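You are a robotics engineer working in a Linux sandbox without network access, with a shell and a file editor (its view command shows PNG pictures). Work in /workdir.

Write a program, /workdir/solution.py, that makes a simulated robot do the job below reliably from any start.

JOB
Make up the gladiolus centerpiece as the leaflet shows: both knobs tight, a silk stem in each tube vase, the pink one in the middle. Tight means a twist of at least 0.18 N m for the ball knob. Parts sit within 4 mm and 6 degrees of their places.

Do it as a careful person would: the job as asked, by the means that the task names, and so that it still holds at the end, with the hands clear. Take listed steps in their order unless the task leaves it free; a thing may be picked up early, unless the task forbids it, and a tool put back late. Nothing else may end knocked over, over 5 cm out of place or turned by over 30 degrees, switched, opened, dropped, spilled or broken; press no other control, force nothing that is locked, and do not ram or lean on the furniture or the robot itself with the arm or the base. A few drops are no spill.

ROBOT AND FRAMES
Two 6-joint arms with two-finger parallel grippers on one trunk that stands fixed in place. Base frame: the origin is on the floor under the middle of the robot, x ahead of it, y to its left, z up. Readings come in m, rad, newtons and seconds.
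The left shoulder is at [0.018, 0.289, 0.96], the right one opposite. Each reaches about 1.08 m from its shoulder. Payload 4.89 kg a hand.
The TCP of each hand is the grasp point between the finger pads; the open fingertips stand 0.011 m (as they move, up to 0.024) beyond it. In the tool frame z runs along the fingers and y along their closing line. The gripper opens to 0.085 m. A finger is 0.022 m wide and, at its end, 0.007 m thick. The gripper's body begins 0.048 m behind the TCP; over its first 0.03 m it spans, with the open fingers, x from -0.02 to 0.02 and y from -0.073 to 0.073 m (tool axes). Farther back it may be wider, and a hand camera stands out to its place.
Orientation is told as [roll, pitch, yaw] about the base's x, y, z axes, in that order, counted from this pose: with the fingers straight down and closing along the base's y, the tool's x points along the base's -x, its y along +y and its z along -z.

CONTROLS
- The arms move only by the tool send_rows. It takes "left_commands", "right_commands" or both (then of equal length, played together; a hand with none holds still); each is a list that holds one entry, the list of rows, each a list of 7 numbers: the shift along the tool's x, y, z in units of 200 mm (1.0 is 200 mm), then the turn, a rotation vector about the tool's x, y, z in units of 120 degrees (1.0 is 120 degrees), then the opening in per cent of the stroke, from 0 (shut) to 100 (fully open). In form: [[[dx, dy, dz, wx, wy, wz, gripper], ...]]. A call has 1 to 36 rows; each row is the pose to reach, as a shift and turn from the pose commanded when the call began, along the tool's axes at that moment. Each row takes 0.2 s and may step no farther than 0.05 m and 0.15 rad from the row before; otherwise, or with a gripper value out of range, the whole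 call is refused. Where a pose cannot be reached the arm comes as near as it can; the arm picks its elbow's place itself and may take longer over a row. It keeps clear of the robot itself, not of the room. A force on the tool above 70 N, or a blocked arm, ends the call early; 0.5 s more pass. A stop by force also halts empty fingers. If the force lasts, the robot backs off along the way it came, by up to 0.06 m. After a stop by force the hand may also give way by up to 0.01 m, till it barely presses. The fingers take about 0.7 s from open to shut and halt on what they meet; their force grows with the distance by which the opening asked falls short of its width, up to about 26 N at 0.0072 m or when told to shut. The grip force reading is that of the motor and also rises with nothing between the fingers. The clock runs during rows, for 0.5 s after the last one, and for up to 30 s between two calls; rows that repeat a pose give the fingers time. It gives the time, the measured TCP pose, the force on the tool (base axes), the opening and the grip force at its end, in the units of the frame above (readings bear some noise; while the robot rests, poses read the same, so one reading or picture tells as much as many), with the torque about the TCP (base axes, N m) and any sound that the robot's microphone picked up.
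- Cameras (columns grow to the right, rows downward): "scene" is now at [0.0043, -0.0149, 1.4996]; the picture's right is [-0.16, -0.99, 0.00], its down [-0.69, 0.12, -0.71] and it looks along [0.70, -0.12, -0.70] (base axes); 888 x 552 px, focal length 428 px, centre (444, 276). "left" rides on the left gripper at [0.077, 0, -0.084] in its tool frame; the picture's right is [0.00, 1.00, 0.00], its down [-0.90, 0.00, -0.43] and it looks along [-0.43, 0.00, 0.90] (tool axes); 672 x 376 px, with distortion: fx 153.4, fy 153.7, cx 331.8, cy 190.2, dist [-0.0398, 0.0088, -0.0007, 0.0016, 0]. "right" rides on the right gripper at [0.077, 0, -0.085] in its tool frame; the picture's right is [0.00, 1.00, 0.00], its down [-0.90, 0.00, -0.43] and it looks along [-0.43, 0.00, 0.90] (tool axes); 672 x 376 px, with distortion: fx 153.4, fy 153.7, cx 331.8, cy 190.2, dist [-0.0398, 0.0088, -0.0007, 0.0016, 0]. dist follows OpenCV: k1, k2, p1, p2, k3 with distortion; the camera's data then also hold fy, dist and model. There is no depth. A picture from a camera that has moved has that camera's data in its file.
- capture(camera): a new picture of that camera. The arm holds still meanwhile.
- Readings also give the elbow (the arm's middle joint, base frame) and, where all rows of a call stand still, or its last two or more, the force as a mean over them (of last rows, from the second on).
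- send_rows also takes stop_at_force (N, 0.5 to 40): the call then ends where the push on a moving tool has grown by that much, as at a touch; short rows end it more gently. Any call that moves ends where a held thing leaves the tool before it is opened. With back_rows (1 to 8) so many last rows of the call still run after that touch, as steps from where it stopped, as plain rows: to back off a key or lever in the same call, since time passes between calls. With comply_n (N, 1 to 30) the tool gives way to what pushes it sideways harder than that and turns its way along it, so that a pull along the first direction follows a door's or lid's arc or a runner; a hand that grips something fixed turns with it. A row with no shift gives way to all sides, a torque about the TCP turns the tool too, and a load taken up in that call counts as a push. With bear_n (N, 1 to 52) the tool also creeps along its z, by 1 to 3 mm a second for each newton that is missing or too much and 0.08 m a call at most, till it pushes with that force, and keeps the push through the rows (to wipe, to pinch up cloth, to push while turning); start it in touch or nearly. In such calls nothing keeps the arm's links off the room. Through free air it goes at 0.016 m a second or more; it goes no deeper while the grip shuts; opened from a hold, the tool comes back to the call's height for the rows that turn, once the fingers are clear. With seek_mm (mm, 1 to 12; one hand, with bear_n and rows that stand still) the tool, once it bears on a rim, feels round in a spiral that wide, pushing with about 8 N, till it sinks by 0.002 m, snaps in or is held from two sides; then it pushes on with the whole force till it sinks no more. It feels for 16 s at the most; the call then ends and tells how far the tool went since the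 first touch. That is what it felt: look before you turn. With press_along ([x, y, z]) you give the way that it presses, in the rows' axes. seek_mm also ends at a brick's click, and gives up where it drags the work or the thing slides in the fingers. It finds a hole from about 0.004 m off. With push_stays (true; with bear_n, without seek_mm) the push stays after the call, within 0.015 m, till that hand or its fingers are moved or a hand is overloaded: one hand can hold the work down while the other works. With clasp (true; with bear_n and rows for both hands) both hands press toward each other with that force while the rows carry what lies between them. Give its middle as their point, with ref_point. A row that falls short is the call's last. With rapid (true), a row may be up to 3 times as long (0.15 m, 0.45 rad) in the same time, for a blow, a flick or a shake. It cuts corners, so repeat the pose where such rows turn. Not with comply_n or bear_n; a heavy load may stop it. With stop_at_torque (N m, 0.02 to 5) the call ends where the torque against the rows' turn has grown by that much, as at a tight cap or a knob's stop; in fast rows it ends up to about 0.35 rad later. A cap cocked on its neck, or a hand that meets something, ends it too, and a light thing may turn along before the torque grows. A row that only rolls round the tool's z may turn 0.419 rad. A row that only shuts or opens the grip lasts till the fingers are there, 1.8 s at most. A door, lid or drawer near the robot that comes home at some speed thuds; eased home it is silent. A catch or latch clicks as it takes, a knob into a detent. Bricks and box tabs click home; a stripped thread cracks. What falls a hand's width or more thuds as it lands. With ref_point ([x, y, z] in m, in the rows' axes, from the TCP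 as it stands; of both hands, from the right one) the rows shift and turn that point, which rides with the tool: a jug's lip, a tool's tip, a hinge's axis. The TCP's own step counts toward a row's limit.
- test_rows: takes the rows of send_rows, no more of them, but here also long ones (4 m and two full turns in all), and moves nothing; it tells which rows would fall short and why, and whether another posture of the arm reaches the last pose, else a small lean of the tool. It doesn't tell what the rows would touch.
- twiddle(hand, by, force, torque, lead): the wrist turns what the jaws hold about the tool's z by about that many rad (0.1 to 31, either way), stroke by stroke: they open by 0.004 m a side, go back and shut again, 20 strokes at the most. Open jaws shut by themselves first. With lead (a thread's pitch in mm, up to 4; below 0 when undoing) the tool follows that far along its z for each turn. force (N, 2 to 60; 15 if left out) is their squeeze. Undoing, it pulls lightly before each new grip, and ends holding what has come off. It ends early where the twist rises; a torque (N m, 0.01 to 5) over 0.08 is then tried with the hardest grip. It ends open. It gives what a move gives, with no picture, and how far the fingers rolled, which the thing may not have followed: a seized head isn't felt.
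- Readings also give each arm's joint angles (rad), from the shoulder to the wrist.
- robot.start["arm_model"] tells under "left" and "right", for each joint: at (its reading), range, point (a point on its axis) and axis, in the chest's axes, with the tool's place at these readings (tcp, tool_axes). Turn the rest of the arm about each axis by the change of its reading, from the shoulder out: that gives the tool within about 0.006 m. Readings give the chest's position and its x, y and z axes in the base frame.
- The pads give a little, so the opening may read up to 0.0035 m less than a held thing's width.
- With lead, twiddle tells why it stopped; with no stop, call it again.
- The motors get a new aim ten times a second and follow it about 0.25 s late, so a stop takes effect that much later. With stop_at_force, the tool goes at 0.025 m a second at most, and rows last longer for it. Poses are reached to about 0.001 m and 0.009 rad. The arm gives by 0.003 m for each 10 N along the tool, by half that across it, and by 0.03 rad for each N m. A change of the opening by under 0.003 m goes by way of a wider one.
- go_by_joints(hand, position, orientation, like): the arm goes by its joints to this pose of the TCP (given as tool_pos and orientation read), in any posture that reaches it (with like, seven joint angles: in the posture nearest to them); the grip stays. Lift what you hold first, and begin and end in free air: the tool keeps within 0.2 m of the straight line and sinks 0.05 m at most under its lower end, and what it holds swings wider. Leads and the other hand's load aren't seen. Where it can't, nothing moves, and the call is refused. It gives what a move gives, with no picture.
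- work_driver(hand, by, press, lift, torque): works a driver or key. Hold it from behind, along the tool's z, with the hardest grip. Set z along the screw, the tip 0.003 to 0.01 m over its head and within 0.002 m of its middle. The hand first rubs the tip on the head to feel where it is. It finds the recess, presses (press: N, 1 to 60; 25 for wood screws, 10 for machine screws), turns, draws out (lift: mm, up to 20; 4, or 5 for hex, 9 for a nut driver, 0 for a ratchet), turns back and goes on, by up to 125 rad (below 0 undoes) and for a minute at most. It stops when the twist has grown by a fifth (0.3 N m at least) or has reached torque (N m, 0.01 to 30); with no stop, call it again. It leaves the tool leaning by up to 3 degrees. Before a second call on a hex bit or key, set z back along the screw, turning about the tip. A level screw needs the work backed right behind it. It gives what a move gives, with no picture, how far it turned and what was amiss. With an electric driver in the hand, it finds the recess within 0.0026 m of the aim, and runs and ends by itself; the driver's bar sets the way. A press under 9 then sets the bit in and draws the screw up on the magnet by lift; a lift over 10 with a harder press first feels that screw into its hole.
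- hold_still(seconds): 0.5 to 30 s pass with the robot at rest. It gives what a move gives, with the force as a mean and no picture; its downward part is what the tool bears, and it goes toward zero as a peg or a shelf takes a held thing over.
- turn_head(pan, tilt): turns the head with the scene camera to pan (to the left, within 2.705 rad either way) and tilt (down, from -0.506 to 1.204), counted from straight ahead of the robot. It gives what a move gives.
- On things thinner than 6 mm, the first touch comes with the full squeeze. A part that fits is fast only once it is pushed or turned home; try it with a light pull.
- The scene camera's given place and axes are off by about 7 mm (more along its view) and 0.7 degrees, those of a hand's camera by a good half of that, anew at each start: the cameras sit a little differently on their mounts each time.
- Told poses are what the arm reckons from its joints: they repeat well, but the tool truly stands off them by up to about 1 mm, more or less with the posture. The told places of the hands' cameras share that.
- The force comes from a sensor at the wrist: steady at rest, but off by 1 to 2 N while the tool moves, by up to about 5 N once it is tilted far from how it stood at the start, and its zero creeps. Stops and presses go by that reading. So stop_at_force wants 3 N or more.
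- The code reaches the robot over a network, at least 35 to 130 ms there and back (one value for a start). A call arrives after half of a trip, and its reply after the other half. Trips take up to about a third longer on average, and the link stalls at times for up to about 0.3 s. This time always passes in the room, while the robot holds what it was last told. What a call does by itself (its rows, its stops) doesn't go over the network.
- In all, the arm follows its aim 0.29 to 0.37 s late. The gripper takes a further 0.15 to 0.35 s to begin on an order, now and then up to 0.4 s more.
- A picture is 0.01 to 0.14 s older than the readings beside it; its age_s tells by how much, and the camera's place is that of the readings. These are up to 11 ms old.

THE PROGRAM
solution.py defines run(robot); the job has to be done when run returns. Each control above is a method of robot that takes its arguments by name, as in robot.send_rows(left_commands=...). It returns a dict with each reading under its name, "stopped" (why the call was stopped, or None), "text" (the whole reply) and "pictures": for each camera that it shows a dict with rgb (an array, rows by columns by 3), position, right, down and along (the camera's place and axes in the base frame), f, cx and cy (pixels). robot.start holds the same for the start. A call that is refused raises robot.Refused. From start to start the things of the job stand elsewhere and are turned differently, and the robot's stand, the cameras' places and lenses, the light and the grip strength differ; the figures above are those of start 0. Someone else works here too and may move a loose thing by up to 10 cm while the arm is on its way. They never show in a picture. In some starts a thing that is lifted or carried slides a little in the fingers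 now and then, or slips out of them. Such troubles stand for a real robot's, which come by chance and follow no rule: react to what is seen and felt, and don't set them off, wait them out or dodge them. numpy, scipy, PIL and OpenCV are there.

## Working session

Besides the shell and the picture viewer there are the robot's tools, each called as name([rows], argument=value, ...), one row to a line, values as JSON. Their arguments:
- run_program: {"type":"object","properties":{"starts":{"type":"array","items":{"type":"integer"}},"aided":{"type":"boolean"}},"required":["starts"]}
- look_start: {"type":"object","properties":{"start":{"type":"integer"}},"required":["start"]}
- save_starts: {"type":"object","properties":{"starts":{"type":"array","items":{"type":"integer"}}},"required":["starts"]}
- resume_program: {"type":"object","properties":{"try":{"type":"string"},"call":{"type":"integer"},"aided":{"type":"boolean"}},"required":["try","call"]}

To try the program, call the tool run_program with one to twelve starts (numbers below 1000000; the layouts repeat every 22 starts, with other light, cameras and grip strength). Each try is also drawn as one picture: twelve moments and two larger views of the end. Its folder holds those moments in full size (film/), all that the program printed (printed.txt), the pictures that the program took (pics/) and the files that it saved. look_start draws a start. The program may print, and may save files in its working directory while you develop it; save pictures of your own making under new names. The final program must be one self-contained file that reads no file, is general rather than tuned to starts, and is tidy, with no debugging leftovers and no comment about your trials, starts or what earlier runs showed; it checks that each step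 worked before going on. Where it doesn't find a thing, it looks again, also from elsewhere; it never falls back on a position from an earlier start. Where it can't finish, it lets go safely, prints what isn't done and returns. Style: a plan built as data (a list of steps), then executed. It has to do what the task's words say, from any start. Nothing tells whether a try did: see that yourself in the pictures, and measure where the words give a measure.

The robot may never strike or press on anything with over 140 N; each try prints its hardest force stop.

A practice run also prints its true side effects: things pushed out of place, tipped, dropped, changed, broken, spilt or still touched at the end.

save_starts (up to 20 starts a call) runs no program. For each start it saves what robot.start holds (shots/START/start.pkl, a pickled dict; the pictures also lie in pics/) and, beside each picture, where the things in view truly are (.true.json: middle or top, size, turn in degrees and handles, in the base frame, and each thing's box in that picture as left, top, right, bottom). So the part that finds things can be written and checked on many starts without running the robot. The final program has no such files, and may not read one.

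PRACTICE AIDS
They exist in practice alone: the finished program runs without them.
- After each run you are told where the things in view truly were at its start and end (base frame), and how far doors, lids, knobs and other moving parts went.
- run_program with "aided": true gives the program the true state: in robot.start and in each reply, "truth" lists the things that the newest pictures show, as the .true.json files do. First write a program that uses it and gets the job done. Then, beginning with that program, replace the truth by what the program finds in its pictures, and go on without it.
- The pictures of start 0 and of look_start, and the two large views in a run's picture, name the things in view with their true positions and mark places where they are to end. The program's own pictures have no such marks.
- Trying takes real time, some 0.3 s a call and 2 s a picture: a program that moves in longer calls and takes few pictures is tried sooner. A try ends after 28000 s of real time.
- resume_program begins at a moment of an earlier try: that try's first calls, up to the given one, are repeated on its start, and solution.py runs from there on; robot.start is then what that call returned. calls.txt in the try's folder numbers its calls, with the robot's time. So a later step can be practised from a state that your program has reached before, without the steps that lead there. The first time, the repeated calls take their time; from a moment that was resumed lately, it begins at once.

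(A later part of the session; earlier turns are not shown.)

```bash
cd /workdir && for s in 49; do echo "=== $s"; awk '/STEP stand a tube vase in the far/,/STEP put a white stem in the far/' runs/034_start$s/log.txt | cut -c1-170; done
```

```text
=== 49
 0.08/11 0.12/11 0.15/11 0.09/11 0.14/11 0.18/11 0.28/11 0.31/11 689.9 STEP stand a tube vase in the far hole call 168 cpu 18
 689.9  take tube vase right c1.7 p0.40 x-0.002 r0.00 (0.9597 -0.0942 0.7400 y0.0) -> (0.8340 -0.1463 0.7528 y157.6) cpu 19
 694.0   confirm p35 tube vase True a0.72 n103 d0.8 (0.9602 -0.0936 0.7400 y0.0)
 703.0   confirm p36 tube vase True a0.65 n120 d0.9 (0.9611 -0.0933 0.7400 y0.0)
 708.3   gripped w0.0248 31.1 [ 0.6 -0.4  0.2] call 177
 711.6   in hand p37 a0.69 n83 [-0.2  0.3  1.1] [ 1.  6. -0.] 
 716.0   in hand p38 a0.73 n82 [-0.1  0.3  1. ] [ 0.  4. -0.] 
 716.0   confirm p38 stand True a0.78 n181 d0.4 (0.7697 -0.1196 0.7410 y157.6)
 720.8   in hand p39 a0.75 n82 [-0.2  0.4  1.2] [-0.  4. -0.] 
 720.8   confirm p39 stand True a0.82 n156 d0.2 (0.7695 -0.1196 0.7410 y157.5)
 728.0   lower to 0.096: True 0.1123 [0.5 0.1 1.5]
 729.2   lower to 0.096: True 0.1120 [ 0.6 -0.1 -0.4]
 738.8   lower to 0.096: False 0.0960 [ 0.3  0.1 -0.2]
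 738.8   in hand p40 a0.73 n57 [0.9 0.5 1.4] [ 2. -7. -0.] 
 738.8   confirm p40 stand True a0.83 n144 d0.4 (0.7696 -0.1195 0.7410 y157.4)
 748.9   lower to 0.031: False 0.0310 [0.9 0.2 0.2]
 752.3   lower to 0.008: True 0.0123 [0.5 0.5 1. ]
 758.2   in place p41 tube vase True a0.63 n76 [ 0. -0. -1.] a0.46 n77 [2. 1. 8.] a0.35 n84 [ 0.  0. 14.]
 758.2 STEP stand a tube vase in the middle hole call 201 cpu 20
 758.2  take tube vase left c1.6 p0.40 x-0.002 r0.00 (0.7090 0.2959 0.7400 y0.0) -> (0.7696 -0.1195 0.7530 y157.4) cpu 20
 768.9   confirm p42 tube vase True a0.65 n103 d0.4 (0.7086 0.2959 0.7400 y0.0)
 777.9   confirm p43 tube vase True a0.64 n121 d0.7 (0.7093 0.2961 0.7400 y0.0)
 783.1   gripped w0.0248 30.9 [-0.3 -0.9  0.8] call 211
 786.5   in hand p44 a0.77 n81 [1.1 0.2 0.3] [-1. -5. -0.] 
 794.6   in hand p45 a0.63 n79 [1.3 0.2 0. ] [-0. -4. -0.] 
 794.6   confirm p45 stand True a0.71 n145 d1.5 (0.7705 -0.1200 0.7411 y157.6)
 798.6   in hand p46 a0.67 n81 [0.8 0.2 1. ] [ 0.  2. -0.] 
 798.6   confirm p46 stand True a0.76 n150 d0.0 (0.7705 -0.1200 0.7411 y157.6)
 809.3   lower to 0.096: False 0.0959 [-0.2  1.4  0. ]
 809.3   in hand p47 a0.61 n57 [0.  0.4 1.4] [ 2. 10. -0.] 
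 809.3   confirm p47 stand True a0.83 n144 d0.2 (0.7706 -0.1199 0.7411 y157.6)
 815.3   lower to 0.031: False 0.0312 [-0.9  1.2 -0.1]
 818.7   lower to 0.008: True 0.0127 [-0.8  0.5  1.7]
 824.7   in place p48 tube vase True a0.53 n78 [-0. -1.  1.] a0.52 n81 [-0.  1.  4.] a0.51 n101 [-0. -0. 15.]
 824.7 STEP stand a tube vase in the near hole call 231 cpu 21
 824.7  take tube vase left c1.3 p0.00 x0.000 r0.00 (0.8542 0.2750 0.7400 y0.0) -> (0.7059 -0.0932 0.7531 y157.6) cpu 21
 829.9   confirm p49 tube vase True a0.59 n81 d1.2 (0.8554 0.2751 0.7400 y0.0)
 834.8   confirm p50 tube vase False a0.47 n99 d0.0 (0.8554 0.2751 0.7400 y0.0)
   best tube vase 0.41 ('(0.8592 0.2745 0.7400 y0.0)', 0) 
 839.9   gripped w0.0244 30.5 [0.1 0.1 0.2] call 237
 843.3   in hand p51 a0.78 n74 [-9.5  0.4  3.6] [ 1. 66. -0.] 
 851.6   in hand p52 a0.73 n73 [-3.7  0.5  3.5] [ 2. 23. -0.] 
 851.6   confirm p52 stand True a0.76 n168 d0.5 (0.7703 -0.1200 0.7410 y157.5)
 855.2   in hand p53 a0.64 n73 [-3.4  0.5  1.7] [ 3. 23. -0.] 
 855.2   confirm p53 stand True a0.79 n83 d0.0 (0.7703 -0.1200 0.7410 y157.5)
 863.0   lower to 0.096: False 0.0963 [ 0.5 -0.6  0.2]
 863.0   in hand p54 a0.68 n49 [-4.8  0.3  1.3] [ 1. 31. -0.] 
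 863.0   confirm p54 stand True a0.65 n74 d0.0 (0.7703 -0.1200 0.7410 y157.5)
 870.2   lower to 0.031: False 0.0314 [ 0.8 -1.3 -0.1]
 873.2   lower to 0.008: True 0.0203 [ 0.1 -0.8 -0.8]
 874.5   lower to 0.008: True 0.0200 [-0.4 -0.2  0.9]
 883.8   lower to 0.008: True 0.0124 [0.4 0.3 1. ]
 889.5   in place p55 tube vase True a0.44 n65 [-0. -0.  1.] a0.51 n71 [-1.  2.  5.] a0.44 n77 [-2.  5. 10.]
 889.5 STEP put a white stem in the far vase call 259 cpu 22
```

```bash
cd /workdir && for s in 46 50 52; do echo "=== $s"; grep -n -B14 -A22 "not down in its socket" runs/034_start$s/log.txt | grep -v "best " | cut -c1-170; done
```

```text
=== 46
106- 774.1   confirm p45 tube vase True a0.84 n101 d0.1 (0.7784 -0.0158 0.7400 y0.0)
107- 782.5   confirm p46 tube vase True a0.78 n119 d0.4 (0.7787 -0.0156 0.7400 y0.0)
108- 787.1   gripped w0.0244 40.8 [-0.4  0.1  0.2] call 227
109- 790.3   in hand p47 a0.91 n66 [ 0.8  0.2 -1.1] [ 1.  3. -0.] 
110- 794.3   in hand p48 a0.90 n66 [ 1.   0.1 -1.1] [0. 2. 0.] 
111- 794.3   confirm p48 stand True a0.80 n169 d0.7 (0.7789 -0.1687 0.7405 y160.0)
112- 798.5   in hand p49 a0.87 n66 [ 0.8  0.2 -0.9] [0. 1. 0.] 
113- 798.5   confirm p49 stand True a0.80 n134 d0.1 (0.7789 -0.1687 0.7405 y160.0)
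114- 807.0   lower to 0.096: False 0.0959 [0.3 0.8 0.2]
115- 807.0   in hand p50 a0.89 n44 [ 0.2  0.3 -0.5] [1. 4. 0.] 
116- 807.0   confirm p50 stand True a0.83 n125 d0.5 (0.7793 -0.1688 0.7405 y159.9)
117- 812.6   lower to 0.031: False 0.0315 [0.  2.8 0.8]
118- 815.9   lower to 0.008: True 0.0109 [-0.2  0.3  1.1]
119- 821.4   in place p51 tube vase True a0.54 n65 [ 0. -0. -0.] a0.64 n72 [-1. -3.  4.] a0.23 n73 [-1. -1. 13.]
120:stand a tube vase in the middle hole: the tube vase is not down in its socket
122- 871.9   in place p60 tube vase True a0.61 n377 [-0.  0. -0.] a0.60 n375 [-0.  0.  0.] a0.41 n410 [ 0.  1. 14.] a0.46 n447 [ 1. -0. 14.] a0.45 n459 [ 1.  1. 14.] a0.4
128- 871.9 STEP stand a tube vase in the near hole call 266 cpu 25
129- 871.9  take tube vase right c1.8 p0.60 x-0.003 r0.00 (0.9465 -0.0315 0.7400 y0.0) -> (0.7134 -0.1448 0.7521 y159.9) cpu 25
130- 883.8   confirm p61 tube vase False a0.51 n101 d0.0 (0.9465 -0.0315 0.7400 y0.0)
132- 892.3   confirm p62 tube vase True a0.62 n118 d1.0 (0.9474 -0.0311 0.7400 y0.0)
133- 897.1   gripped w0.0248 41.2 [-0.8  1.3  1.2] call 275
134- 900.4   in hand p63 a0.74 n82 [-0.2 -0.   0.6] [-0.  0. -0.] 
135- 905.1   in hand p64 a0.86 n82 [-0.2 -0.1  0.8] [-1. -0. -0.] 
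136- 905.1   confirm p64 stand True a0.82 n146 d0.5 (0.7793 -0.1685 0.7401 y159.8)
137- 909.3   in hand p65 a0.80 n82 [ 0.1 -0.2  0.6] [-2. -2. -0.] 
138- 909.3   confirm p65 stand True a0.72 n121 d0.2 (0.7792 -0.1686 0.7401 y159.9)
139- 918.9   lower to 0.096: False 0.0958 [-1.   0.9  0.2]
140- 918.9   in hand p66 a0.71 n57 [3.2 0.1 1.1] [  0. -25.   0.] 
141- 918.9   confirm p66 stand True a0.84 n102 d0.5 (0.7789 -0.1687 0.7402 y160.0)
142- 927.0   lower to 0.031: False 0.0314 [-0.4  0.9  0.8]
=== 50
121- 941.1   confirm p53 tube vase True a0.81 n102 d0.5 (0.8077 -0.1167 0.7400 y0.0)
122- 946.0   confirm p54 tube vase True a0.80 n120 d0.7 (0.8078 -0.1160 0.7400 y0.0)
123- 951.2   gripped w0.0246 21.3 [1.  0.  0.4] call 267
124- 954.6   in hand p55 a0.87 n68 [0.6 0.1 0.3] [ 1.  1. -0.] 
125- 965.8   in hand p56 a0.83 n70 [ 1.  -0.  -1.2] [-1. -9. -0.] 
126- 965.8   confirm p56 stand True a0.79 n185 d0.9 (0.7867 -0.2852 0.7401 y-168.8)
127- 970.5   in hand p57 a0.85 n70 [ 0.8 -0.  -0.5] [ -0. -11.  -0.] 
128- 970.5   confirm p57 stand True a0.87 n135 d0.1 (0.7867 -0.2852 0.7401 y-168.8)
129- 981.4   lower to 0.096: False 0.0960 [0.9 0.4 0.3]
130- 981.4   in hand p58 a0.79 n47 [ 1.   0.  -1.6] [  0. -10.  -0.] 
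131- 981.4   confirm p58 stand True a0.88 n125 d0.4 (0.7870 -0.2851 0.7401 y-168.8)
132- 987.3   lower to 0.031: False 0.0302 [ 0.6 -0.1  0.4]
133- 990.9   lower to 0.008: True 0.0104 [0.5 0.  0.6]
134- 996.8   in place p59 tube vase True a0.58 n65 [-0.  1. -0.] a0.71 n70 [-1.  3.  4.] a0.27 n73 [-0.  1. 14.]
135:stand a tube vase in the middle hole: the tube vase is not down in its socket
137-1049.8   in place p68 tube vase True a0.74 n383 [ 0.  0. -0.] a0.74 n383 [ 0.  0. -0.] a0.40 n416 [-0.  0. 13.] a0.36 n412 [ 2. -2. 14.] a0.42 n484 [-0.  1. 14.] a0.3
143-1049.8 STEP stand a tube vase in the near hole call 308 cpu 30
144-1049.8  take tube vase right c1.2 p0.00 x0.000 r0.00 (0.8130 -0.1772 0.7400 y0.0) -> (0.7178 -0.2984 0.7520 y-168.9) cpu 30
145-1061.4   confirm p69 tube vase True a0.78 n102 d0.7 (0.8124 -0.1770 0.7400 y0.0)
146-1070.4   confirm p70 tube vase True a0.85 n118 d1.2 (0.8136 -0.1769 0.7400 y0.0)
147-1075.4   gripped w0.0250 20.9 [ 0.9 -0.4  1. ] call 317
148-1078.8   in hand p71 a0.84 n69 [ 0.4  0.2 -1.4] [ 1.  6. -0.] 
149-1085.4   in hand p72 a0.77 n71 [-0.2  0.   1.1] [ -0. -15.  -0.] 
150-1085.4   confirm p72 stand True a0.87 n142 d0.5 (0.7870 -0.2848 0.7400 y-168.8)
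151-1089.9   in hand p73 a0.72 n69 [ 0.1 -0.  -0.6] [-1.  4. -0.] 
152-1089.9   confirm p73 stand True a0.77 n88 d0.0 (0.7870 -0.2848 0.7400 y-168.8)
153-1100.6   lower to 0.096: False 0.0958 [ 1.  -0.6  0.4]
154-1100.6   in hand p74 a0.66 n46 [ 0.2  0.2 -0.1] [ 1.  1. -0.] 
155-1100.6   confirm p74 stand True a0.83 n73 d0.0 (0.7870 -0.2848 0.7400 y-168.8)
156-1106.6   lower to 0.031: False 0.0312 [ 0.6 -0.7  0. ]
157-1110.0   lower to 0.008: True 0.0121 [ 0.8 -0.2  1.1]
=== 52
113- 882.9   confirm p52 tube vase True a0.82 n102 d1.3 (0.6304 0.0473 0.7400 y0.0)
114- 891.6   confirm p53 tube vase True a0.85 n116 d0.3 (0.6306 0.0476 0.7400 y0.0)
115- 896.5   gripped w0.0245 41.2 [0.6 0.8 0.6] call 248
116- 899.8   in hand p54 a0.94 n65 [ 1.2  0.  -0.4] [-0.  0.  0.] 
117- 905.1   in hand p55 a0.86 n66 [ 1.5  0.1 -1.9] [-1. -3.  0.] 
118- 905.1   confirm p55 stand True a0.85 n188 d0.8 (0.8019 -0.2454 0.7400 y150.6)
119- 909.4   in hand p56 a0.79 n65 [ 0.7  0.  -0.3] [-0.  5. -0.] 
120- 909.4   confirm p56 stand True a0.83 n153 d0.1 (0.8019 -0.2454 0.7399 y150.6)
121- 919.6   lower to 0.096: False 0.0964 [ 1.   1.4 -0.2]
122- 919.6   in hand p57 a0.69 n43 [2.3 0.1 0.9] [  0. -19.   0.] 
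123- 919.6   confirm p57 stand True a0.83 n160 d0.3 (0.8020 -0.2456 0.7400 y150.6)
124- 926.6   lower to 0.031: False 0.0315 [ 0.6  1.3 -0.2]
125- 929.8   lower to 0.008: True 0.0130 [0.9 1.2 0.8]
126- 935.4   in place p58 tube vase True a0.43 n63 [-0. -1. -0.] a0.60 n67 [-3. -2.  4.] a0.21 n71 [-1. -1. 14.]
127:stand a tube vase in the far hole: the tube vase is not down in its socket
129- 986.0   in place p67 tube vase True a0.66 n364 [ 0. -0. -1.] a0.62 n361 [ 0. -0. -0.] a0.43 n393 [ 0. -0. 12.] a0.42 n394 [ 1. -1. 12.] a0.42 n392 [ 0.  1. 12.] a0.4
136- 986.0 STEP stand a tube vase in the middle hole call 289 cpu 57
137- 986.0  take tube vase right c1.7 p0.40 x-0.002 r0.00 (0.8336 0.1542 0.7400 y0.0) -> (0.8019 -0.2458 0.7518 y150.7) cpu 57
138- 998.1   confirm p68 tube vase True a0.79 n100 d1.6 (0.8320 0.1543 0.7400 y0.0)
139-1006.8   confirm p69 tube vase True a0.82 n115 d0.4 (0.8322 0.1546 0.7400 y0.0)
140-1011.9   gripped w0.0239 41.5 [-0.1  0.9  0.7] call 298
141-1015.2   in hand p70 a0.93 n72 [ 2.2  0.2 -0.6] [-0. -4. -0.] 
142-1022.1   in hand p71 a0.88 n72 [ 2.5  0.2 -1. ] [ 0. -3. -0.] 
143-1022.1   confirm p71 stand True a0.87 n171 d0.4 (0.8017 -0.2456 0.7399 y150.7)
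144-1026.0   in hand p72 a0.81 n72 [ 2.3  0.2 -0.6] [-0. -6. -0.] 
145-1026.0   confirm p72 stand True a0.83 n156 d0.2 (0.8018 -0.2457 0.7399 y150.7)
146-1035.5   lower to 0.096: True 0.1110 [0.5 1.1 1.2]
147-1036.7   lower to 0.096: True 0.1110 [0.2 1.4 1.9]
148-1046.1   lower to 0.096: False 0.0956 [0.4 1.2 0.1]
149-1046.1   in hand p73 a0.76 n47 [2.3 0.2 0.4] [  1. -13.  -0.] 
```

```bash
cd /workdir && head -60 runs/034_start49/log.txt | cut -c1-200; cat t_list.py; ls runs/034_start49; cat t50.py t63.py
```

```text
   0.0 STEP find the parts call 0 cpu 0
   best base 0.31 ('(0.7843 -0.1117 0.7406 y175.8)', 0) 
   best rail 0.30 ('(0.8655 0.0985 0.7403 y1.3)', 0) 
   best rail 0.00 None 
   best tube holder 0.21 ('(0.8461 0.2804 0.7406 y167.9)', 0) 
   joint [('base', 0.9), ('rail', 0.93), ('tube holder', 0.78)]
   joint [('base', 0.9), ('rail', 0.93), ('tube holder', 0.79)]
   joint [('base', 0.95), ('rail', 0.94), ('tube holder', 0.78)]
   mounts [-1.  -2.3  8.2 -6.  -8.8  6.9] [-2.1  4.3  6.7 -3.1 -5.4  0.9] [-5.1  1.  -2.6 -4.2 -3.5 -8.4]
   best leaflet 0.42 ('(1.0514 -0.0944 0.7400 y3.6)', 0) 
   best leaflet 0.00 None 
   best base 0.83 ('(0.7906 -0.1174 0.7404 y175.9)', 0) 
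   best rail 0.88 ('(0.8725 0.0935 0.7404 y1.2)', 0) 
   best tube holder 0.73 ('(0.8541 0.2747 0.7404 y168.1)', 0) 
   best tube vase 0.69 ('(0.7090 0.2959 0.7400 y0.0)', 0) 
   best tube vase 0.62 ('(0.9597 -0.0942 0.7400 y0.0)', 0) 
   best tube vase 0.50 ('(0.8542 0.2750 0.7400 y0.0)', 0) 
   best stem 0.75 ('(0.6519 -0.2875 0.7773 b2 t0.00)', 0) 
   best stem 0.75 ('(0.6539 -0.3627 0.7775 b2 t0.00)', 0) 
   best stem 0.67 ('(0.6563 -0.4370 0.7772 b1 t0.00)', 0) PINK
   best knob 0.76 ('(0.7747 0.1702 0.7400 y0.0)', 0) 
   best knob 0.64 ('(0.7202 0.0200 0.7400 y0.0)', 0) 
  57.7 STEP set the rail on the posts call 21 cpu 15
  57.7  take rail left c0.5 p0.30 x-0.004 r0.00 (0.8725 0.0935 0.7404 y1.2) -> (0.7906 -0.1174 0.8484 y-4.1) cpu 15
  78.9   confirm p10 rail True a0.93 n208 d0.7 (0.8728 0.0938 0.7406 y1.1)
  87.9   confirm p11 rail True a0.85 n196 d0.5 (0.8727 0.0939 0.7411 y1.1)
  93.7   gripped w0.0460 30.5 [ 0.6 -0.3  1.5] call 30
  97.1   in hand p12 a0.77 n158 [-0.5  0.5  0.2] [1. 1. 0.] 
 101.1   in hand p13 a0.77 n158 [ 0.1  0.5 -0.1] [ 1.  1. -1.] 
 101.1   confirm p13 base True a0.92 n217 d0.7 (0.7911 -0.1178 0.7404 y-4.1)
 105.7   in hand p14 a0.77 n158 [ 0.1  0.5 -0.1] [ 1.  0. -0.] 
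 105.7   confirm p14 base True a0.00 n0 d0.0 (0.7911 -0.1178 0.7404 y-4.1)
 114.6   lower to 0.104: True 0.1086 [-0.3  0.   0.4]
 120.5   confirm p15 stand True a0.73 n210 d1.1 (0.7918 -0.1177 0.7405 y-3.9)
 120.5 STEP screw a knob onto the far post call 44 cpu 15
 120.5  take stand right c0.0 p0.00 x0.000 r0.00 (0.7918 -0.1177 0.7405 y-3.9) -> (0.7718 -0.1177 0.7405 y-22.3) cpu 16
 134.2   confirm p16 stand True a0.75 n226 d0.8 (0.7911 -0.1177 0.7406 y-4.0)
 143.3   confirm p17 stand True a0.70 n220 d0.3 (0.7912 -0.1177 0.7408 y-4.0)
 149.0   gripped w0.0460 30.5 [0.  0.1 0.4] call 54
 157.7   confirm p18 stand True a0.67 n220 d2.0 (0.7721 -0.1175 0.7410 y-21.9)
 157.7  take knob right c2.6 p0.00 x0.000 r0.00 (0.7202 0.0200 0.7400 y0.0) -> (0.8816 -0.1615 0.8610 y158.1) cpu 17
 162.5   confirm p19 knob True a0.80 n37 d0.3 (0.7199 0.0201 0.7400 y0.0)
 171.5   confirm p20 knob True a0.86 n39 d0.3 (0.7200 0.0204 0.7400 y0.0)
 176.6   gripped w0.0248 30.6 [-0.4  0.4  0.6] call 67
 179.9   in hand p21 a0.79 n15 [ 0.  -0.1  1.5] [-0.  4. -0.] 
 185.2   in hand p22 a0.79 n15 [-0.  -0.2  1.5] [-0.  4. -0.] 
 185.2   confirm p22 stand True a0.79 n206 d0.6 (0.7716 -0.1172 0.7411 y158.2)
 189.3   in hand p23 a0.74 n15 [ 0.3 -0.1  1.2] [-0.  3. -0.] 
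 189.3   confirm p23 stand True a0.82 n219 d0.2 (0.7717 -0.1173 0.7413 y158.2)
 196.1   lower to 0.120: True 0.1281 [-0.4 -0.2  1.6]
 200.0   lower to 0.120: True 0.1259 [ 0.4 -0.1  0.6]
 267.7   twiddle 19.199 None [0.8806, -0.1628, 0.8902] [-0.3, 0.4, 0.0]
 331.7   twiddle 15.708 None [0.8804, -0.1627, 0.8882] [0.1, -0.6, 0.1]
 358.4   twiddle 2.199 the twist at the wrist rose to the torque asked for [0.8806, -0.1619, 0.888] [-0.4, -0.4, -0.3]
 364.3   in place p24 knob True a0.69 n30 [-0.  0. -0.]
 364.3 STEP tighten the far knob call 86 cpu 17
 364.3  take knob right c1.8 p0.00 x0.000 r0.00 (0.8812 -0.1612 0.8613 y158.2) -> None cpu 17
 370.7   confirm p25 stand True a0.80 n210 d2.2 (0.7704 -0.1189 0.7413 y158.1)
 378.4   confirm p26 stand True a0.79 n217 d0.1 (0.7704 -0.1188 0.7414 y158.1)
 387.8   gripped w0.0248 30.5 [ 0.4 -1.   0.6] call 98
import json,pickle,sys
for s in range(0,24):
    d={}
    for c in ['scene','left','right']:
        for t in json.load(open(f'shots/{s}/pics/000_{c}.true.json'))['things']:
            d[(t['name'],tuple(t.get('centre',t.get('top',[0]))))]=t
    st=pickle.load(open(f'shots/{s}/start.pkl','rb'))
    print('---',s,st['left_tool_pos'],st['right_tool_pos'],st['head pan, tilt'])
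    for k in sorted(d):
        t=d[k]
        if any(w in t['name'] for w in ['vase','rail','knob','glad','tube','stem']):
            print('  ',t['name'],t['centre'],t['size'],t['yaw'],t['tilt'])
calls.txt
film
film.png
log.txt
pics
printed.txt
solution.py
states.pkl
exec(open('dev.py').read())
import sys
sheet(sys.argv[1],list(map(int,sys.argv[2].split(','))),k=float(sys.argv[3]) if len(sys.argv)>3 else 1)
exec(open('dev.py').read())
import sys
S=States(sys.argv[1]); ims=[]; crop=tuple(map(int,sys.argv[3].split(','))); k=int(sys.argv[4])
for n in map(int,sys.argv[2].split(',')):
    v=S.view(n); B=S.bench(n); im=draw(v,k=k,crop=crop); im2=im.copy()
    for t in B.things:
        if t.where in('left','right'):
            for q in v.project(apply(t.frame,t.kind.outline(apply(inverse(t.frame),v.eye))[:,:3])): cv2.circle(im2,(int((q[0]+.5-crop[0])*k),int((q[1]+.5-crop[1])*k)),1,(0,0,255),-1)
    cv2.putText(im,'p%d'%n,(5,20),0,.6,(0,255,255),2); ims.append(np.vstack([im,im2]))
cv2.imwrite('v/a.png',np.hstack(ims))
```

```bash
cd /workdir && awk '/STEP put a white stem in the near/,0' runs/034_start45/log.txt | grep -v "best \(stand\|tube\|knob\|rail\)" | cut -c1-150 | head -120
```

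```text
1274.2 STEP put a white stem in the near vase call 409 cpu 58
1274.2  take stem right c0.7 p1.27 x-0.008 r0.00 (0.6498 -0.5129 0.7772 b8 t0.00) -> (0.7041 -0.2231 0.7773 y-137.2) cpu 58
1279.6   confirm p100 stem True a0.90 n68 d2.0 (0.6494 -0.5142 0.7772 b9 t0.00)
1288.3   confirm p101 stem True a0.94 n68 d0.9 (0.6486 -0.5145 0.7772 b9 t0.00)
1293.4   gripped w0.0073 37.2 [ 1.7 -0.1  0.8] call 418
1296.8   in hand p102 a0.79 n52 [-3.  -0.1  0.1] [-1. 12. -0.] 
1302.2   in hand p103 a0.93 n54 [-6.4 -0.1 -2.4] [-2. 31. -0.] 
1302.2   confirm p103 stand True a0.75 n116 d2.5 (0.7562 -0.1762 0.7403 y-137.9)
1307.5   in hand p104 a0.62 n52 [-1.1 -0.3  0. ] [-3.  5. -0.] 
1317.5   lower to 0.037: True 0.1192 [3.4 1.5 1.4]
1322.4   lower to 0.197: False 0.1969 [ 3.9  1.1 -0.2]
1331.3   in hand p105 a0.52 n52 [-1.3  0.6  0. ] [5. 5. 0.] 
1339.4   lower to -0.004: True 0.0191 [ 1.1 -0.1 -0.4]
put a white stem in the near vase: the stem does not go into its vase
    stalk 0.08
    stalk None
    stalk None
    stalk 0.18
    stalk None
    stalk 0.05
1382.3   in place p111 stem False
   best stem 0.00 None 
   best stem 0.49 ('(0.5499 0.0714 0.9332 b-54 t-0.57)', 15) 
1382.3  take stem right c6.4 p1.57 x-0.008 r0.00 (0.5499 0.0714 0.9332 b-54 t-0.57) -> (0.6694 -0.3294 0.7440 b-45 t0.14) cpu 90
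1416.5   confirm p112 stem False a0.41 n68 d0.0 (0.5499 0.0714 0.9332 b-54 t-0.57)
   best stem 0.72 ('(0.6700 -0.0814 0.7770 b80 t0.00)', 0) 
1416.5  take stem right c0.8 p1.27 x-0.008 r0.00 (0.6700 -0.0814 0.7770 b80 t0.00) -> (0.7040 -0.2226 0.7772 y-137.1) cpu 90
1424.0   confirm p113 stem True a0.83 n68 d8.2 (0.6658 -0.0806 0.7770 b78 t0.00)
1432.7   confirm p114 stem True a0.81 n68 d0.0 (0.6658 -0.0806 0.7770 b78 t0.00)
1437.6   gripped w0.0073 36.0 [ 0.6 -0.4 -0.2] call 464
1440.9   in hand p115 a0.68 n52 [-2.9 -0.9  0.1] [-3. 11.  0.] 
1451.7   in hand p116 a0.68 n52 [-2.8 -0.9  0.1] [-3. 11.  0.] 
1451.7   confirm p116 stand True a0.75 n120 d3.8 (0.7562 -0.1761 0.7401 y-138.0)
1456.9   in hand p117 a0.60 n52 [-1.8 -1.2  0.1] [-5.  7.  0.] 
1462.7   lower to 0.037: True 0.1206 [ 3.7 -0.5  1.8]
1467.6   lower to 0.197: False 0.1976 [ 4.1  0.5 -0.2]
1478.5   in hand p118 a0.64 n52 [-2.9 -1.2  0.1] [-6. 10.  0.] 
1484.0   lower to -0.004: True 0.0160 [ 1.4 -0.4  1.2]
put a white stem in the near vase: the stem does not go into its vase
    stalk None
    stalk None
    stalk None
    stalk 0.17
    stalk None
    stalk 0.04
1523.9   in place p124 stem False
   best stem 0.56 ('(0.6319 -0.3037 0.7770 b-46 t0.00)', 0) 
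1523.9  take stem right c0.7 p1.27 x-0.008 r0.00 (0.6319 -0.3037 0.7770 b-46 t0.00) -> (0.7039 -0.2228 0.7770 y-137.1) cpu 97
1533.2   confirm p125 stem True a0.94 n68 d10.1 (0.6266 -0.3040 0.7770 b-44 t0.00)
1533.2  take stem right c0.7 p1.27 x-0.008 r0.00 (0.6266 -0.3040 0.7770 b-44 t0.00) -> (0.7039 -0.2228 0.7770 y-137.1) cpu 97
1535.8   confirm p126 stem True a0.94 n68 d0.6 (0.6261 -0.3041 0.7770 b-44 t-0.00)
1544.5   confirm p127 stem True a0.94 n68 d2.1 (0.6247 -0.3025 0.7771 b-44 t-0.00)
1549.7   gripped w0.0077 36.8 [2.2 0.1 0.2] call 507
1553.0   in hand p128 a0.93 n52 [-2.6 -0.1 -0.2] [-0. 10. -0.] 
1560.4   in hand p129 a0.89 n52 [-2.5 -0.2 -0.3] [-2. 11. -0.] 
1560.4   confirm p129 stand True a0.69 n119 d3.4 (0.7561 -0.1762 0.7400 y-137.9)
1565.5   in hand p130 a0.56 n52 [-1.4 -0.3  0. ] [-2.  6. -0.] 
1573.9   lower to 0.037: True 0.1484 [4.  1.3 2. ]
1577.4   lower to 0.197: False 0.1963 [3.7 1.  0.8]
1586.4   in hand p131 a0.86 n52 [-2.7 -0.2 -0.2] [-1. 11. -0.] 
1594.6   lower to -0.004: True 0.0133 [ 0.7  0.5 -1. ]
put a white stem in the near vase: the stem does not go into its vase
    stalk 0.09
    stalk None
    stalk None
    stalk 0.18
    stalk None
    stalk 0.03
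1637.8   in place p137 stem False
   best stem 0.51 ('(0.6534 -0.0536 0.7770 b78 t0.00)', 0) 
1637.8  take stem right c0.8 p1.27 x-0.008 r0.00 (0.6534 -0.0536 0.7770 b78 t0.00) -> (0.7042 -0.2227 0.7771 y-137.0) cpu 104
1649.5   confirm p138 stem True a0.83 n68 d22.3 (0.6431 -0.0511 0.7770 b73 t0.00)
1649.5  take stem right c0.9 p1.27 x-0.008 r0.00 (0.6431 -0.0511 0.7770 b73 t0.00) -> (0.7042 -0.2227 0.7771 y-137.0) cpu 104
1652.2   confirm p139 stem True a0.83 n68 d0.4 (0.6432 -0.0512 0.7770 b73 t0.00)
1660.9   confirm p140 stem True a0.83 n68 d0.2 (0.6432 -0.0511 0.7770 b73 t0.00)
1666.0   gripped w0.0077 37.2 [1.1 0.7 0.3] call 553
1669.3   in hand p141 a0.77 n52 [-1.4  0.8  0.1] [ 1.  7. -0.] 
1679.8   in hand p142 a0.73 n52 [-1.3  0.7  0.1] [ 2.  6. -0.] 
1679.8   confirm p142 stand True a0.73 n119 d4.2 (0.7563 -0.1765 0.7401 y-138.0)
1685.0   in hand p143 a0.54 n52 [-0.9  0.6  0.1] [ 1.  5. -0.] 
1692.9   lower to 0.037: True 0.1597 [3.9 0.4 2.1]
1695.8   lower to 0.197: False 0.1964 [3.8 0.6 0.7]
1706.4   in hand p144 a0.71 n52 [-1.8  0.7  0.1] [ 1.  8. -0.] 
1714.5   lower to -0.004: True 0.0158 [1.7 0.8 1.6]
put a white stem in the near vase: the stem does not go into its vase
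    stalk None
    stalk None
    stalk None
    stalk None
    stalk 0.18
    stalk None
    stalk 0.05
1760.4   in place p151 stem False
   best stem 0.60 ('(0.6789 -0.3484 0.7770 b-45 t0.00)', 0) 
1760.4  take stem right c0.7 p1.27 x-0.008 r0.00 (0.6789 -0.3484 0.7770 b-45 t0.00) -> (0.7040 -0.2228 0.7772 y-137.0) cpu 113
1770.8   confirm p152 stem True a0.83 n68 d9.1 (0.6758 -0.3516 0.7770 b-43 t0.00)
1770.8  take stem right c0.7 p1.27 x-0.008 r0.00 (0.6758 -0.3516 0.7770 b-43 t0.00) -> (0.7040 -0.2228 0.7772 y-137.0) cpu 113
1773.4   confirm p153 stem True a0.83 n68 d0.5 (0.6759 -0.3515 0.7770 b-43 t0.00)
1778.2   confirm p154 stem True a0.76 n68 d0.5 (0.6758 -0.3516 0.7770 b-43 t0.00)
1783.1   gripped w0.0077 37.2 [1.5 0.6 1.9] call 600
1786.4   in hand p155 a0.55 n52 [-1.   0.6  0. ] [ 2.  3. -0.] 
1794.0   in hand p156 a0.57 n52 [-1.2  0.4  0. ] [ 0.  4. -0.] 
1794.0   confirm p156 stand True a0.70 n122 d4.3 (0.7563 -0.1766 0.7402 y-138.1)
1799.2   in hand p157 a0.49 n52 [-0.7  0.6  0. ] [ 2.  2. -0.] 
1806.7   lower to 0.037: True 0.1364 [4.4 1.2 2.5]
1810.8   lower to 0.197: False 0.1965 [3.6 0.9 0.3]
1819.9   in hand p158 a0.61 n52 [-2.1  0.4  0. ] [-0.  7. -0.] 
1828.1   lower to -0.004: True 0.0161 [0.9 0.2 1.3]
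put a white stem in the near vase: the stem does not go into its vase
    stalk 0.07
    stalk None
    stalk None
    stalk 0.17
    stalk None
    stalk 0.05
1870.2   in place p164 stem False
   best stem 0.43 ('(0.6247 -0.0709 0.7770 b76 t0.00)', 0) 
   best stem 0.74 ('(0.6221 -0.0756 0.7898 b75 t-0.10)', 2) 
1870.2  take stem right c0.8 p1.27 x-0.008 r0.00 (0.6221 -0.0756 0.7898 b75 t-0.10) -> (0.7041 -0.2228 0.7770 y-137.0) cpu 123
1884.5   confirm p165 stem True a0.94 n68 d0.4 (0.6219 -0.0759 0.7898 b75 t-0.10)
```

```bash
cd /workdir && awk '/STEP put a white stem in the far/,0' runs/034_start54/log.txt | grep -v "best \(stand\|tube\|knob\|rail\)" | cut -c1-150 | head -90
```

```text
 963.1 STEP put a white stem in the far vase call 293 cpu 27
 963.1  take stem right c3.3 p1.57 x-0.008 r0.00 (0.7818 -0.3375 0.7771 b-8 t0.00) -> (0.8320 -0.1584 0.7767 y157.3) cpu 27
 967.9   confirm p66 stem True a0.86 n68 d1.1 (0.7821 -0.3368 0.7771 b-8 t0.00)
 976.8   confirm p67 stem True a0.92 n68 d1.2 (0.7811 -0.3365 0.7771 b-8 t0.00)
 981.9   gripped w0.0072 36.8 [0.9 0.3 0.9] call 302
 985.2   in hand p68 a0.91 n40 [0.9 1.2 0. ] [ 3. -6. -0.] 
 991.1   in hand p69 a0.84 n40 [0.9 1.3 0. ] [ 5. -5. -0.] 
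 991.1   confirm p69 stand True a0.89 n89 d2.1 (0.7667 -0.1313 0.7398 y156.7)
 996.9   in hand p70 a0.78 n40 [1.8 1.4 0. ] [ 5. -7. -0.] 
1011.2   lower to 0.037: False 0.0370 [0.8 0.9 2.3]
1011.2   in hand p71 a0.00 n0 [1.8 1.4 0. ] [ 5. -7. -0.] 
1011.2   in place p71 tube vase True a0.74 n27 [ 0.  0. -0.]
    stalk 0.46
1017.5   in place p72 stem True
1017.5 STEP put the pink stem in the middle vase call 317 cpu 28
1017.5  take stem right c2.9 p1.42 x-0.008 r0.00 (0.7718 -0.4121 0.7771 b-8 t0.00) -> (0.7667 -0.1313 0.7768 y156.7) cpu 28
1024.2   confirm p73 stem True a0.92 n68 d1.4 (0.7714 -0.4109 0.7771 b-8 t0.00)
1030.4   confirm p74 stem True a0.93 n68 d1.1 (0.7705 -0.4107 0.7771 b-8 t0.00)
1035.7   gripped w0.0072 36.1 [ 0.2 -0.7  1.2] call 324
1039.0   in hand p75 a0.90 n44 [0.9 1.3 0. ] [ 4. -5. -0.] 
1049.2   in hand p76 a0.82 n44 [-2.6  1.5  0.1] [ 6. 12. -0.] 
1049.2   confirm p76 stand True a0.87 n86 d0.6 (0.7670 -0.1311 0.7398 y156.6)
1054.8   in hand p77 a0.82 n44 [0.  1.6 0.1] [ 6. -0. -0.] 
1061.5   lower to 0.037: True 0.1558 [0.7 1.9 3.1]
1064.7   lower to 0.197: False 0.1970 [0.1 2.1 0.5]
1073.7   in hand p78 a0.90 n44 [-1.7  1.6  0.1] [ 6.  8. -0.] 
1082.4   lower to -0.004: True 0.0094 [ 0.6 -0.4  1.3]
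put the pink stem in the middle vase: the stem does not go into its vase
    stalk 0.13
    stalk None
    stalk None
    stalk 0.06
    stalk None
    stalk None
1125.8   in place p84 stem False
   best stem 0.62 ('(0.7918 -0.2629 0.7770 b-8 t0.00)', 0) 
   best stem 0.00 None 
   best stem 0.82 ('(0.7261 0.0125 0.7978 b92 t-0.14)', 2) PINK
1125.8  take stem left c1.4 p1.27 x-0.008 r0.00 (0.7261 0.0125 0.7978 b92 t-0.14) -> (0.7672 -0.1310 0.7765 y156.6) cpu 37
1138.3   confirm p85 stem True a0.94 n68 d1.1 (0.7262 0.0115 0.7978 b93 t-0.14)
1147.3   confirm p86 stem True a0.94 n68 d1.0 (0.7261 0.0106 0.7978 b93 t-0.14)
1152.3   gripped w0.0072 36.7 [ 0.2  0.4 -0.5] call 368
1155.6   in hand p87 a0.89 n52 [ 0.2  0.2 -0.8] [-0.  2. -0.] 
1167.2   in hand p88 a0.77 n52 [-2.   0.2 -6.4] [-1. 12. -0.] JUMP
1167.2   confirm p88 stand True a0.58 n91 d1.0 (0.7676 -0.1313 0.7395 y156.8)
1172.5   in hand p89 a0.88 n56 [-2.8  0.1 -8.3] [-2. 19. -0.] 
1186.4   lower to 0.037: False 0.0372 [ 1.1  2.6 -0.7]
1186.4   in hand p90 a0.00 n0 [-2.8  0.1 -8.3] [-2. 19. -0.] 
1186.4   in place p90 tube vase True a0.64 n46 [1. 0. 0.]
    stalk 0.29
1192.2   in place p91 stem True
1192.2 STEP put a white stem in the near vase call 384 cpu 38
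1192.2  take stem right c3.6 p1.57 x-0.008 r0.00 (0.7918 -0.2629 0.7770 b-8 t0.00) -> (0.7032 -0.1038 0.7765 y156.8) cpu 38
1205.1   confirm p92 stem True a0.92 n68 d0.6 (0.7919 -0.2624 0.7770 b-8 t0.00)
1214.0   confirm p93 stem True a0.93 n68 d0.9 (0.7913 -0.2620 0.7770 b-8 t0.00)
1219.3   gripped w0.0072 36.5 [0.6 0.3 1.1] call 394
1222.6   in hand p94 a0.91 n40 [ 1.3  0.5 -0. ] [ 1. -5. -0.] 
1232.8   in hand p95 a0.88 n41 [ 1.9  0.5 -0. ] [ 2. -7. -0.] 
1232.8   confirm p95 stand True a0.85 n76 d0.9 (0.7669 -0.1311 0.7395 y156.7)
1237.8   in hand p96 a0.80 n41 [ 2.   0.6 -0. ] [ 2. -7. -0.] 
1251.8   lower to 0.037: False 0.0365 [0.8 1.2 2.6]
1251.8   in hand p97 a0.00 n0 [ 2.   0.6 -0. ] [ 2. -7. -0.] 
1251.8   in place p97 tube vase True a0.70 n26 [-1.  0. -0.]
    stalk 0.4
1257.9   in place p98 stem True
1257.9 STEP clear the hands and look the centerpiece over call 410 cpu 38
1265.0   confirm p99 stand True a0.91 n114 d1.5 (0.7672 -0.1316 0.7395 y156.3)
1265.0   in place p99 knob None a0.00 n0 [0. 0. 0.]
1265.0   in place p99 knob True a0.82 n36 [ 0. -0.  0.]
1265.0   in place p99 tube vase None a0.45 n7 [0. 1. 0.]
1265.0   in place p99 tube vase None a0.59 n7 [ 0.  0. -0.]
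1265.0   in place p99 tube vase True a0.80 n16 [ 0.  0. -0.]
The centerpiece is made up.
end t1265 cpu 39 calls 413 pics 99
```

```bash
cd /workdir && python t50.py 034_start45 103,104,116,117,129,130 1.1; awk '/STEP put a white stem in the far/,/STEP put a white stem in the near/' runs/034_start45/log.txt | cut -c1-150;  tail -32 runs/034_start45/log.txt | cut -c1-150; grep -n mounts runs/034_start45/log.txt
```

```text
1166.8 STEP put a white stem in the far vase call 362 cpu 56
1166.8  take stem right c2.2 p1.27 x-0.008 r0.00 (0.6384 -0.4389 0.7772 b9 t0.00) -> (0.8066 -0.1280 0.7773 y-137.3) cpu 56
1171.3   confirm p86 stem True a0.93 n68 d1.8 (0.6372 -0.4384 0.7772 b9 t0.00)
1180.0   confirm p87 stem True a0.92 n68 d0.5 (0.6368 -0.4383 0.7772 b9 t0.00)
1185.1   gripped w0.0077 36.5 [0.8 0.3 0.4] call 371
1188.4   in hand p88 a0.93 n52 [-1.   0.2 -0.1] [3. 4. 0.] 
1194.4   in hand p89 a0.93 n52 [-0.3  0.2 -0.4] [2. 2. 0.] 
1194.4   confirm p89 stand True a0.71 n108 d0.8 (0.7553 -0.1751 0.7403 y-137.1)
1200.1   in hand p90 a0.80 n52 [-0.7  0.3 -0.3] [3. 3. 0.] 
1214.0   lower to 0.037: False 0.0367 [ 1.3  0.7 -0.6]
1214.0   in hand p91 a0.00 n0 [-0.7  0.3 -0.3] [3. 3. 0.] 
1214.0   in place p91 tube vase True a0.78 n36 [-0.  0.  0.]
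    stalk 0.57
1219.7   in place p92 stem True
1219.7 STEP put the pink stem in the middle vase call 386 cpu 57
1219.7  take stem right c2.3 p1.27 x-0.008 r0.00 (0.6617 -0.5872 0.7771 b9 t0.00) -> (0.7553 -0.1751 0.7773 y-137.1) cpu 57
1225.7   confirm p93 stem True a0.93 n68 d1.8 (0.6608 -0.5878 0.7771 b9 t0.00)
1233.3   confirm p94 stem True a0.94 n68 d0.7 (0.6601 -0.5878 0.7772 b9 t-0.00)
1238.4   gripped w0.0073 36.4 [ 0.8 -0.3  1.8] call 394
1241.7   in hand p95 a0.93 n52 [-0.5 -0.7  0.1] [-1.  2.  0.] 
1247.9   in hand p96 a0.93 n52 [-0.5 -0.6  0.2] [-1.  1.  0.] 
1247.9   confirm p96 stand True a0.83 n111 d0.6 (0.7554 -0.1755 0.7403 y-137.2)
1254.2   in hand p97 a0.76 n52 [ 0.6 -0.6 -0.2] [-2. -2.  0.] 
1268.3   lower to 0.037: False 0.0372 [2.6 0.8 1.2]
1268.3   in hand p98 a0.00 n0 [ 0.6 -0.6 -0.2] [-2. -2.  0.] 
1268.3   in place p98 tube vase True a0.81 n33 [ 0.  1. -0.]
    stalk 0.59
1274.2   in place p99 stem True
1274.2 STEP put a white stem in the near vase call 409 cpu 58
    stalk 0.07
    stalk None
    stalk None
    stalk 0.17
    stalk None
    stalk 0.05
1870.2   in place p164 stem False
   best tube holder 0.82 ('(0.8603 0.1444 0.7399 y-0.0)', 0) 
   best stem 0.43 ('(0.6247 -0.0709 0.7770 b76 t0.00)', 0) 
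   best stem 0.74 ('(0.6221 -0.0756 0.7898 b75 t-0.10)', 2) 
1870.2  take stem right c0.8 p1.27 x-0.008 r0.00 (0.6221 -0.0756 0.7898 b75 t-0.10) -> (0.7041 -0.2228 0.7770 y-137.0) cpu 123
1884.5   confirm p165 stem True a0.94 n68 d0.4 (0.6219 -0.0759 0.7898 b75 t-0.10)
1893.2   confirm p166 stem True a0.94 n68 d0.4 (0.6216 -0.0759 0.7898 b75 t-0.10)
1898.3   gripped w0.0077 36.9 [-0.4  0.8 -0.3] call 643
1901.6   in hand p167 a0.93 n52 [ 0.1 -0.4 -0.7] [0. 1. 0.] 
1912.4   in hand p168 a0.93 n52 [ 0.3 -0.6 -1.3] [-2.  1.  0.] 
1912.4   confirm p168 stand True a0.70 n119 d4.0 (0.7563 -0.1763 0.7400 y-138.0)
1917.6   in hand p169 a0.48 n52 [-0.  -0.5  0. ] [-1. -0.  0.] 
1931.5   lower to 0.037: False 0.0375 [4.5 1.6 0.8]
1931.5   in hand p170 a0.00 n0 [-0.  -0.5  0. ] [-1. -0.  0.] 
1931.5   in place p170 tube vase None a0.00 n0 [0. 0. 0.]
    stalk None
1937.7   in place p171 stem None
1937.7 STEP clear the hands and look the centerpiece over call 659 cpu 124
1944.2   confirm p172 stand True a0.92 n154 d3.4 (0.7555 -0.1754 0.7400 y-137.1)
1944.2   in place p172 knob True a0.68 n18 [ 0. -0.  0.]
1944.2   in place p172 knob True a0.89 n34 [ 0. -0.  0.]
1944.2   in place p172 tube vase True a0.58 n27 [-0. -1.  0.]
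1944.2   in place p172 tube vase True a0.58 n27 [-0. -0.  0.]
1944.2   in place p172 tube vase True a0.59 n28 [-0. -0.  0.]
The centerpiece is made up.
end t1944 cpu 125 calls 662 pics 172
9:   mounts [ 1.3  4.9  0.7 -3.4 -6.1  6.6] [-2.5  4.4 -0.7 -1.8 -0.4 -7.4] [  1.    0.2  -7.  -13.8   1.8  -0.9]
```

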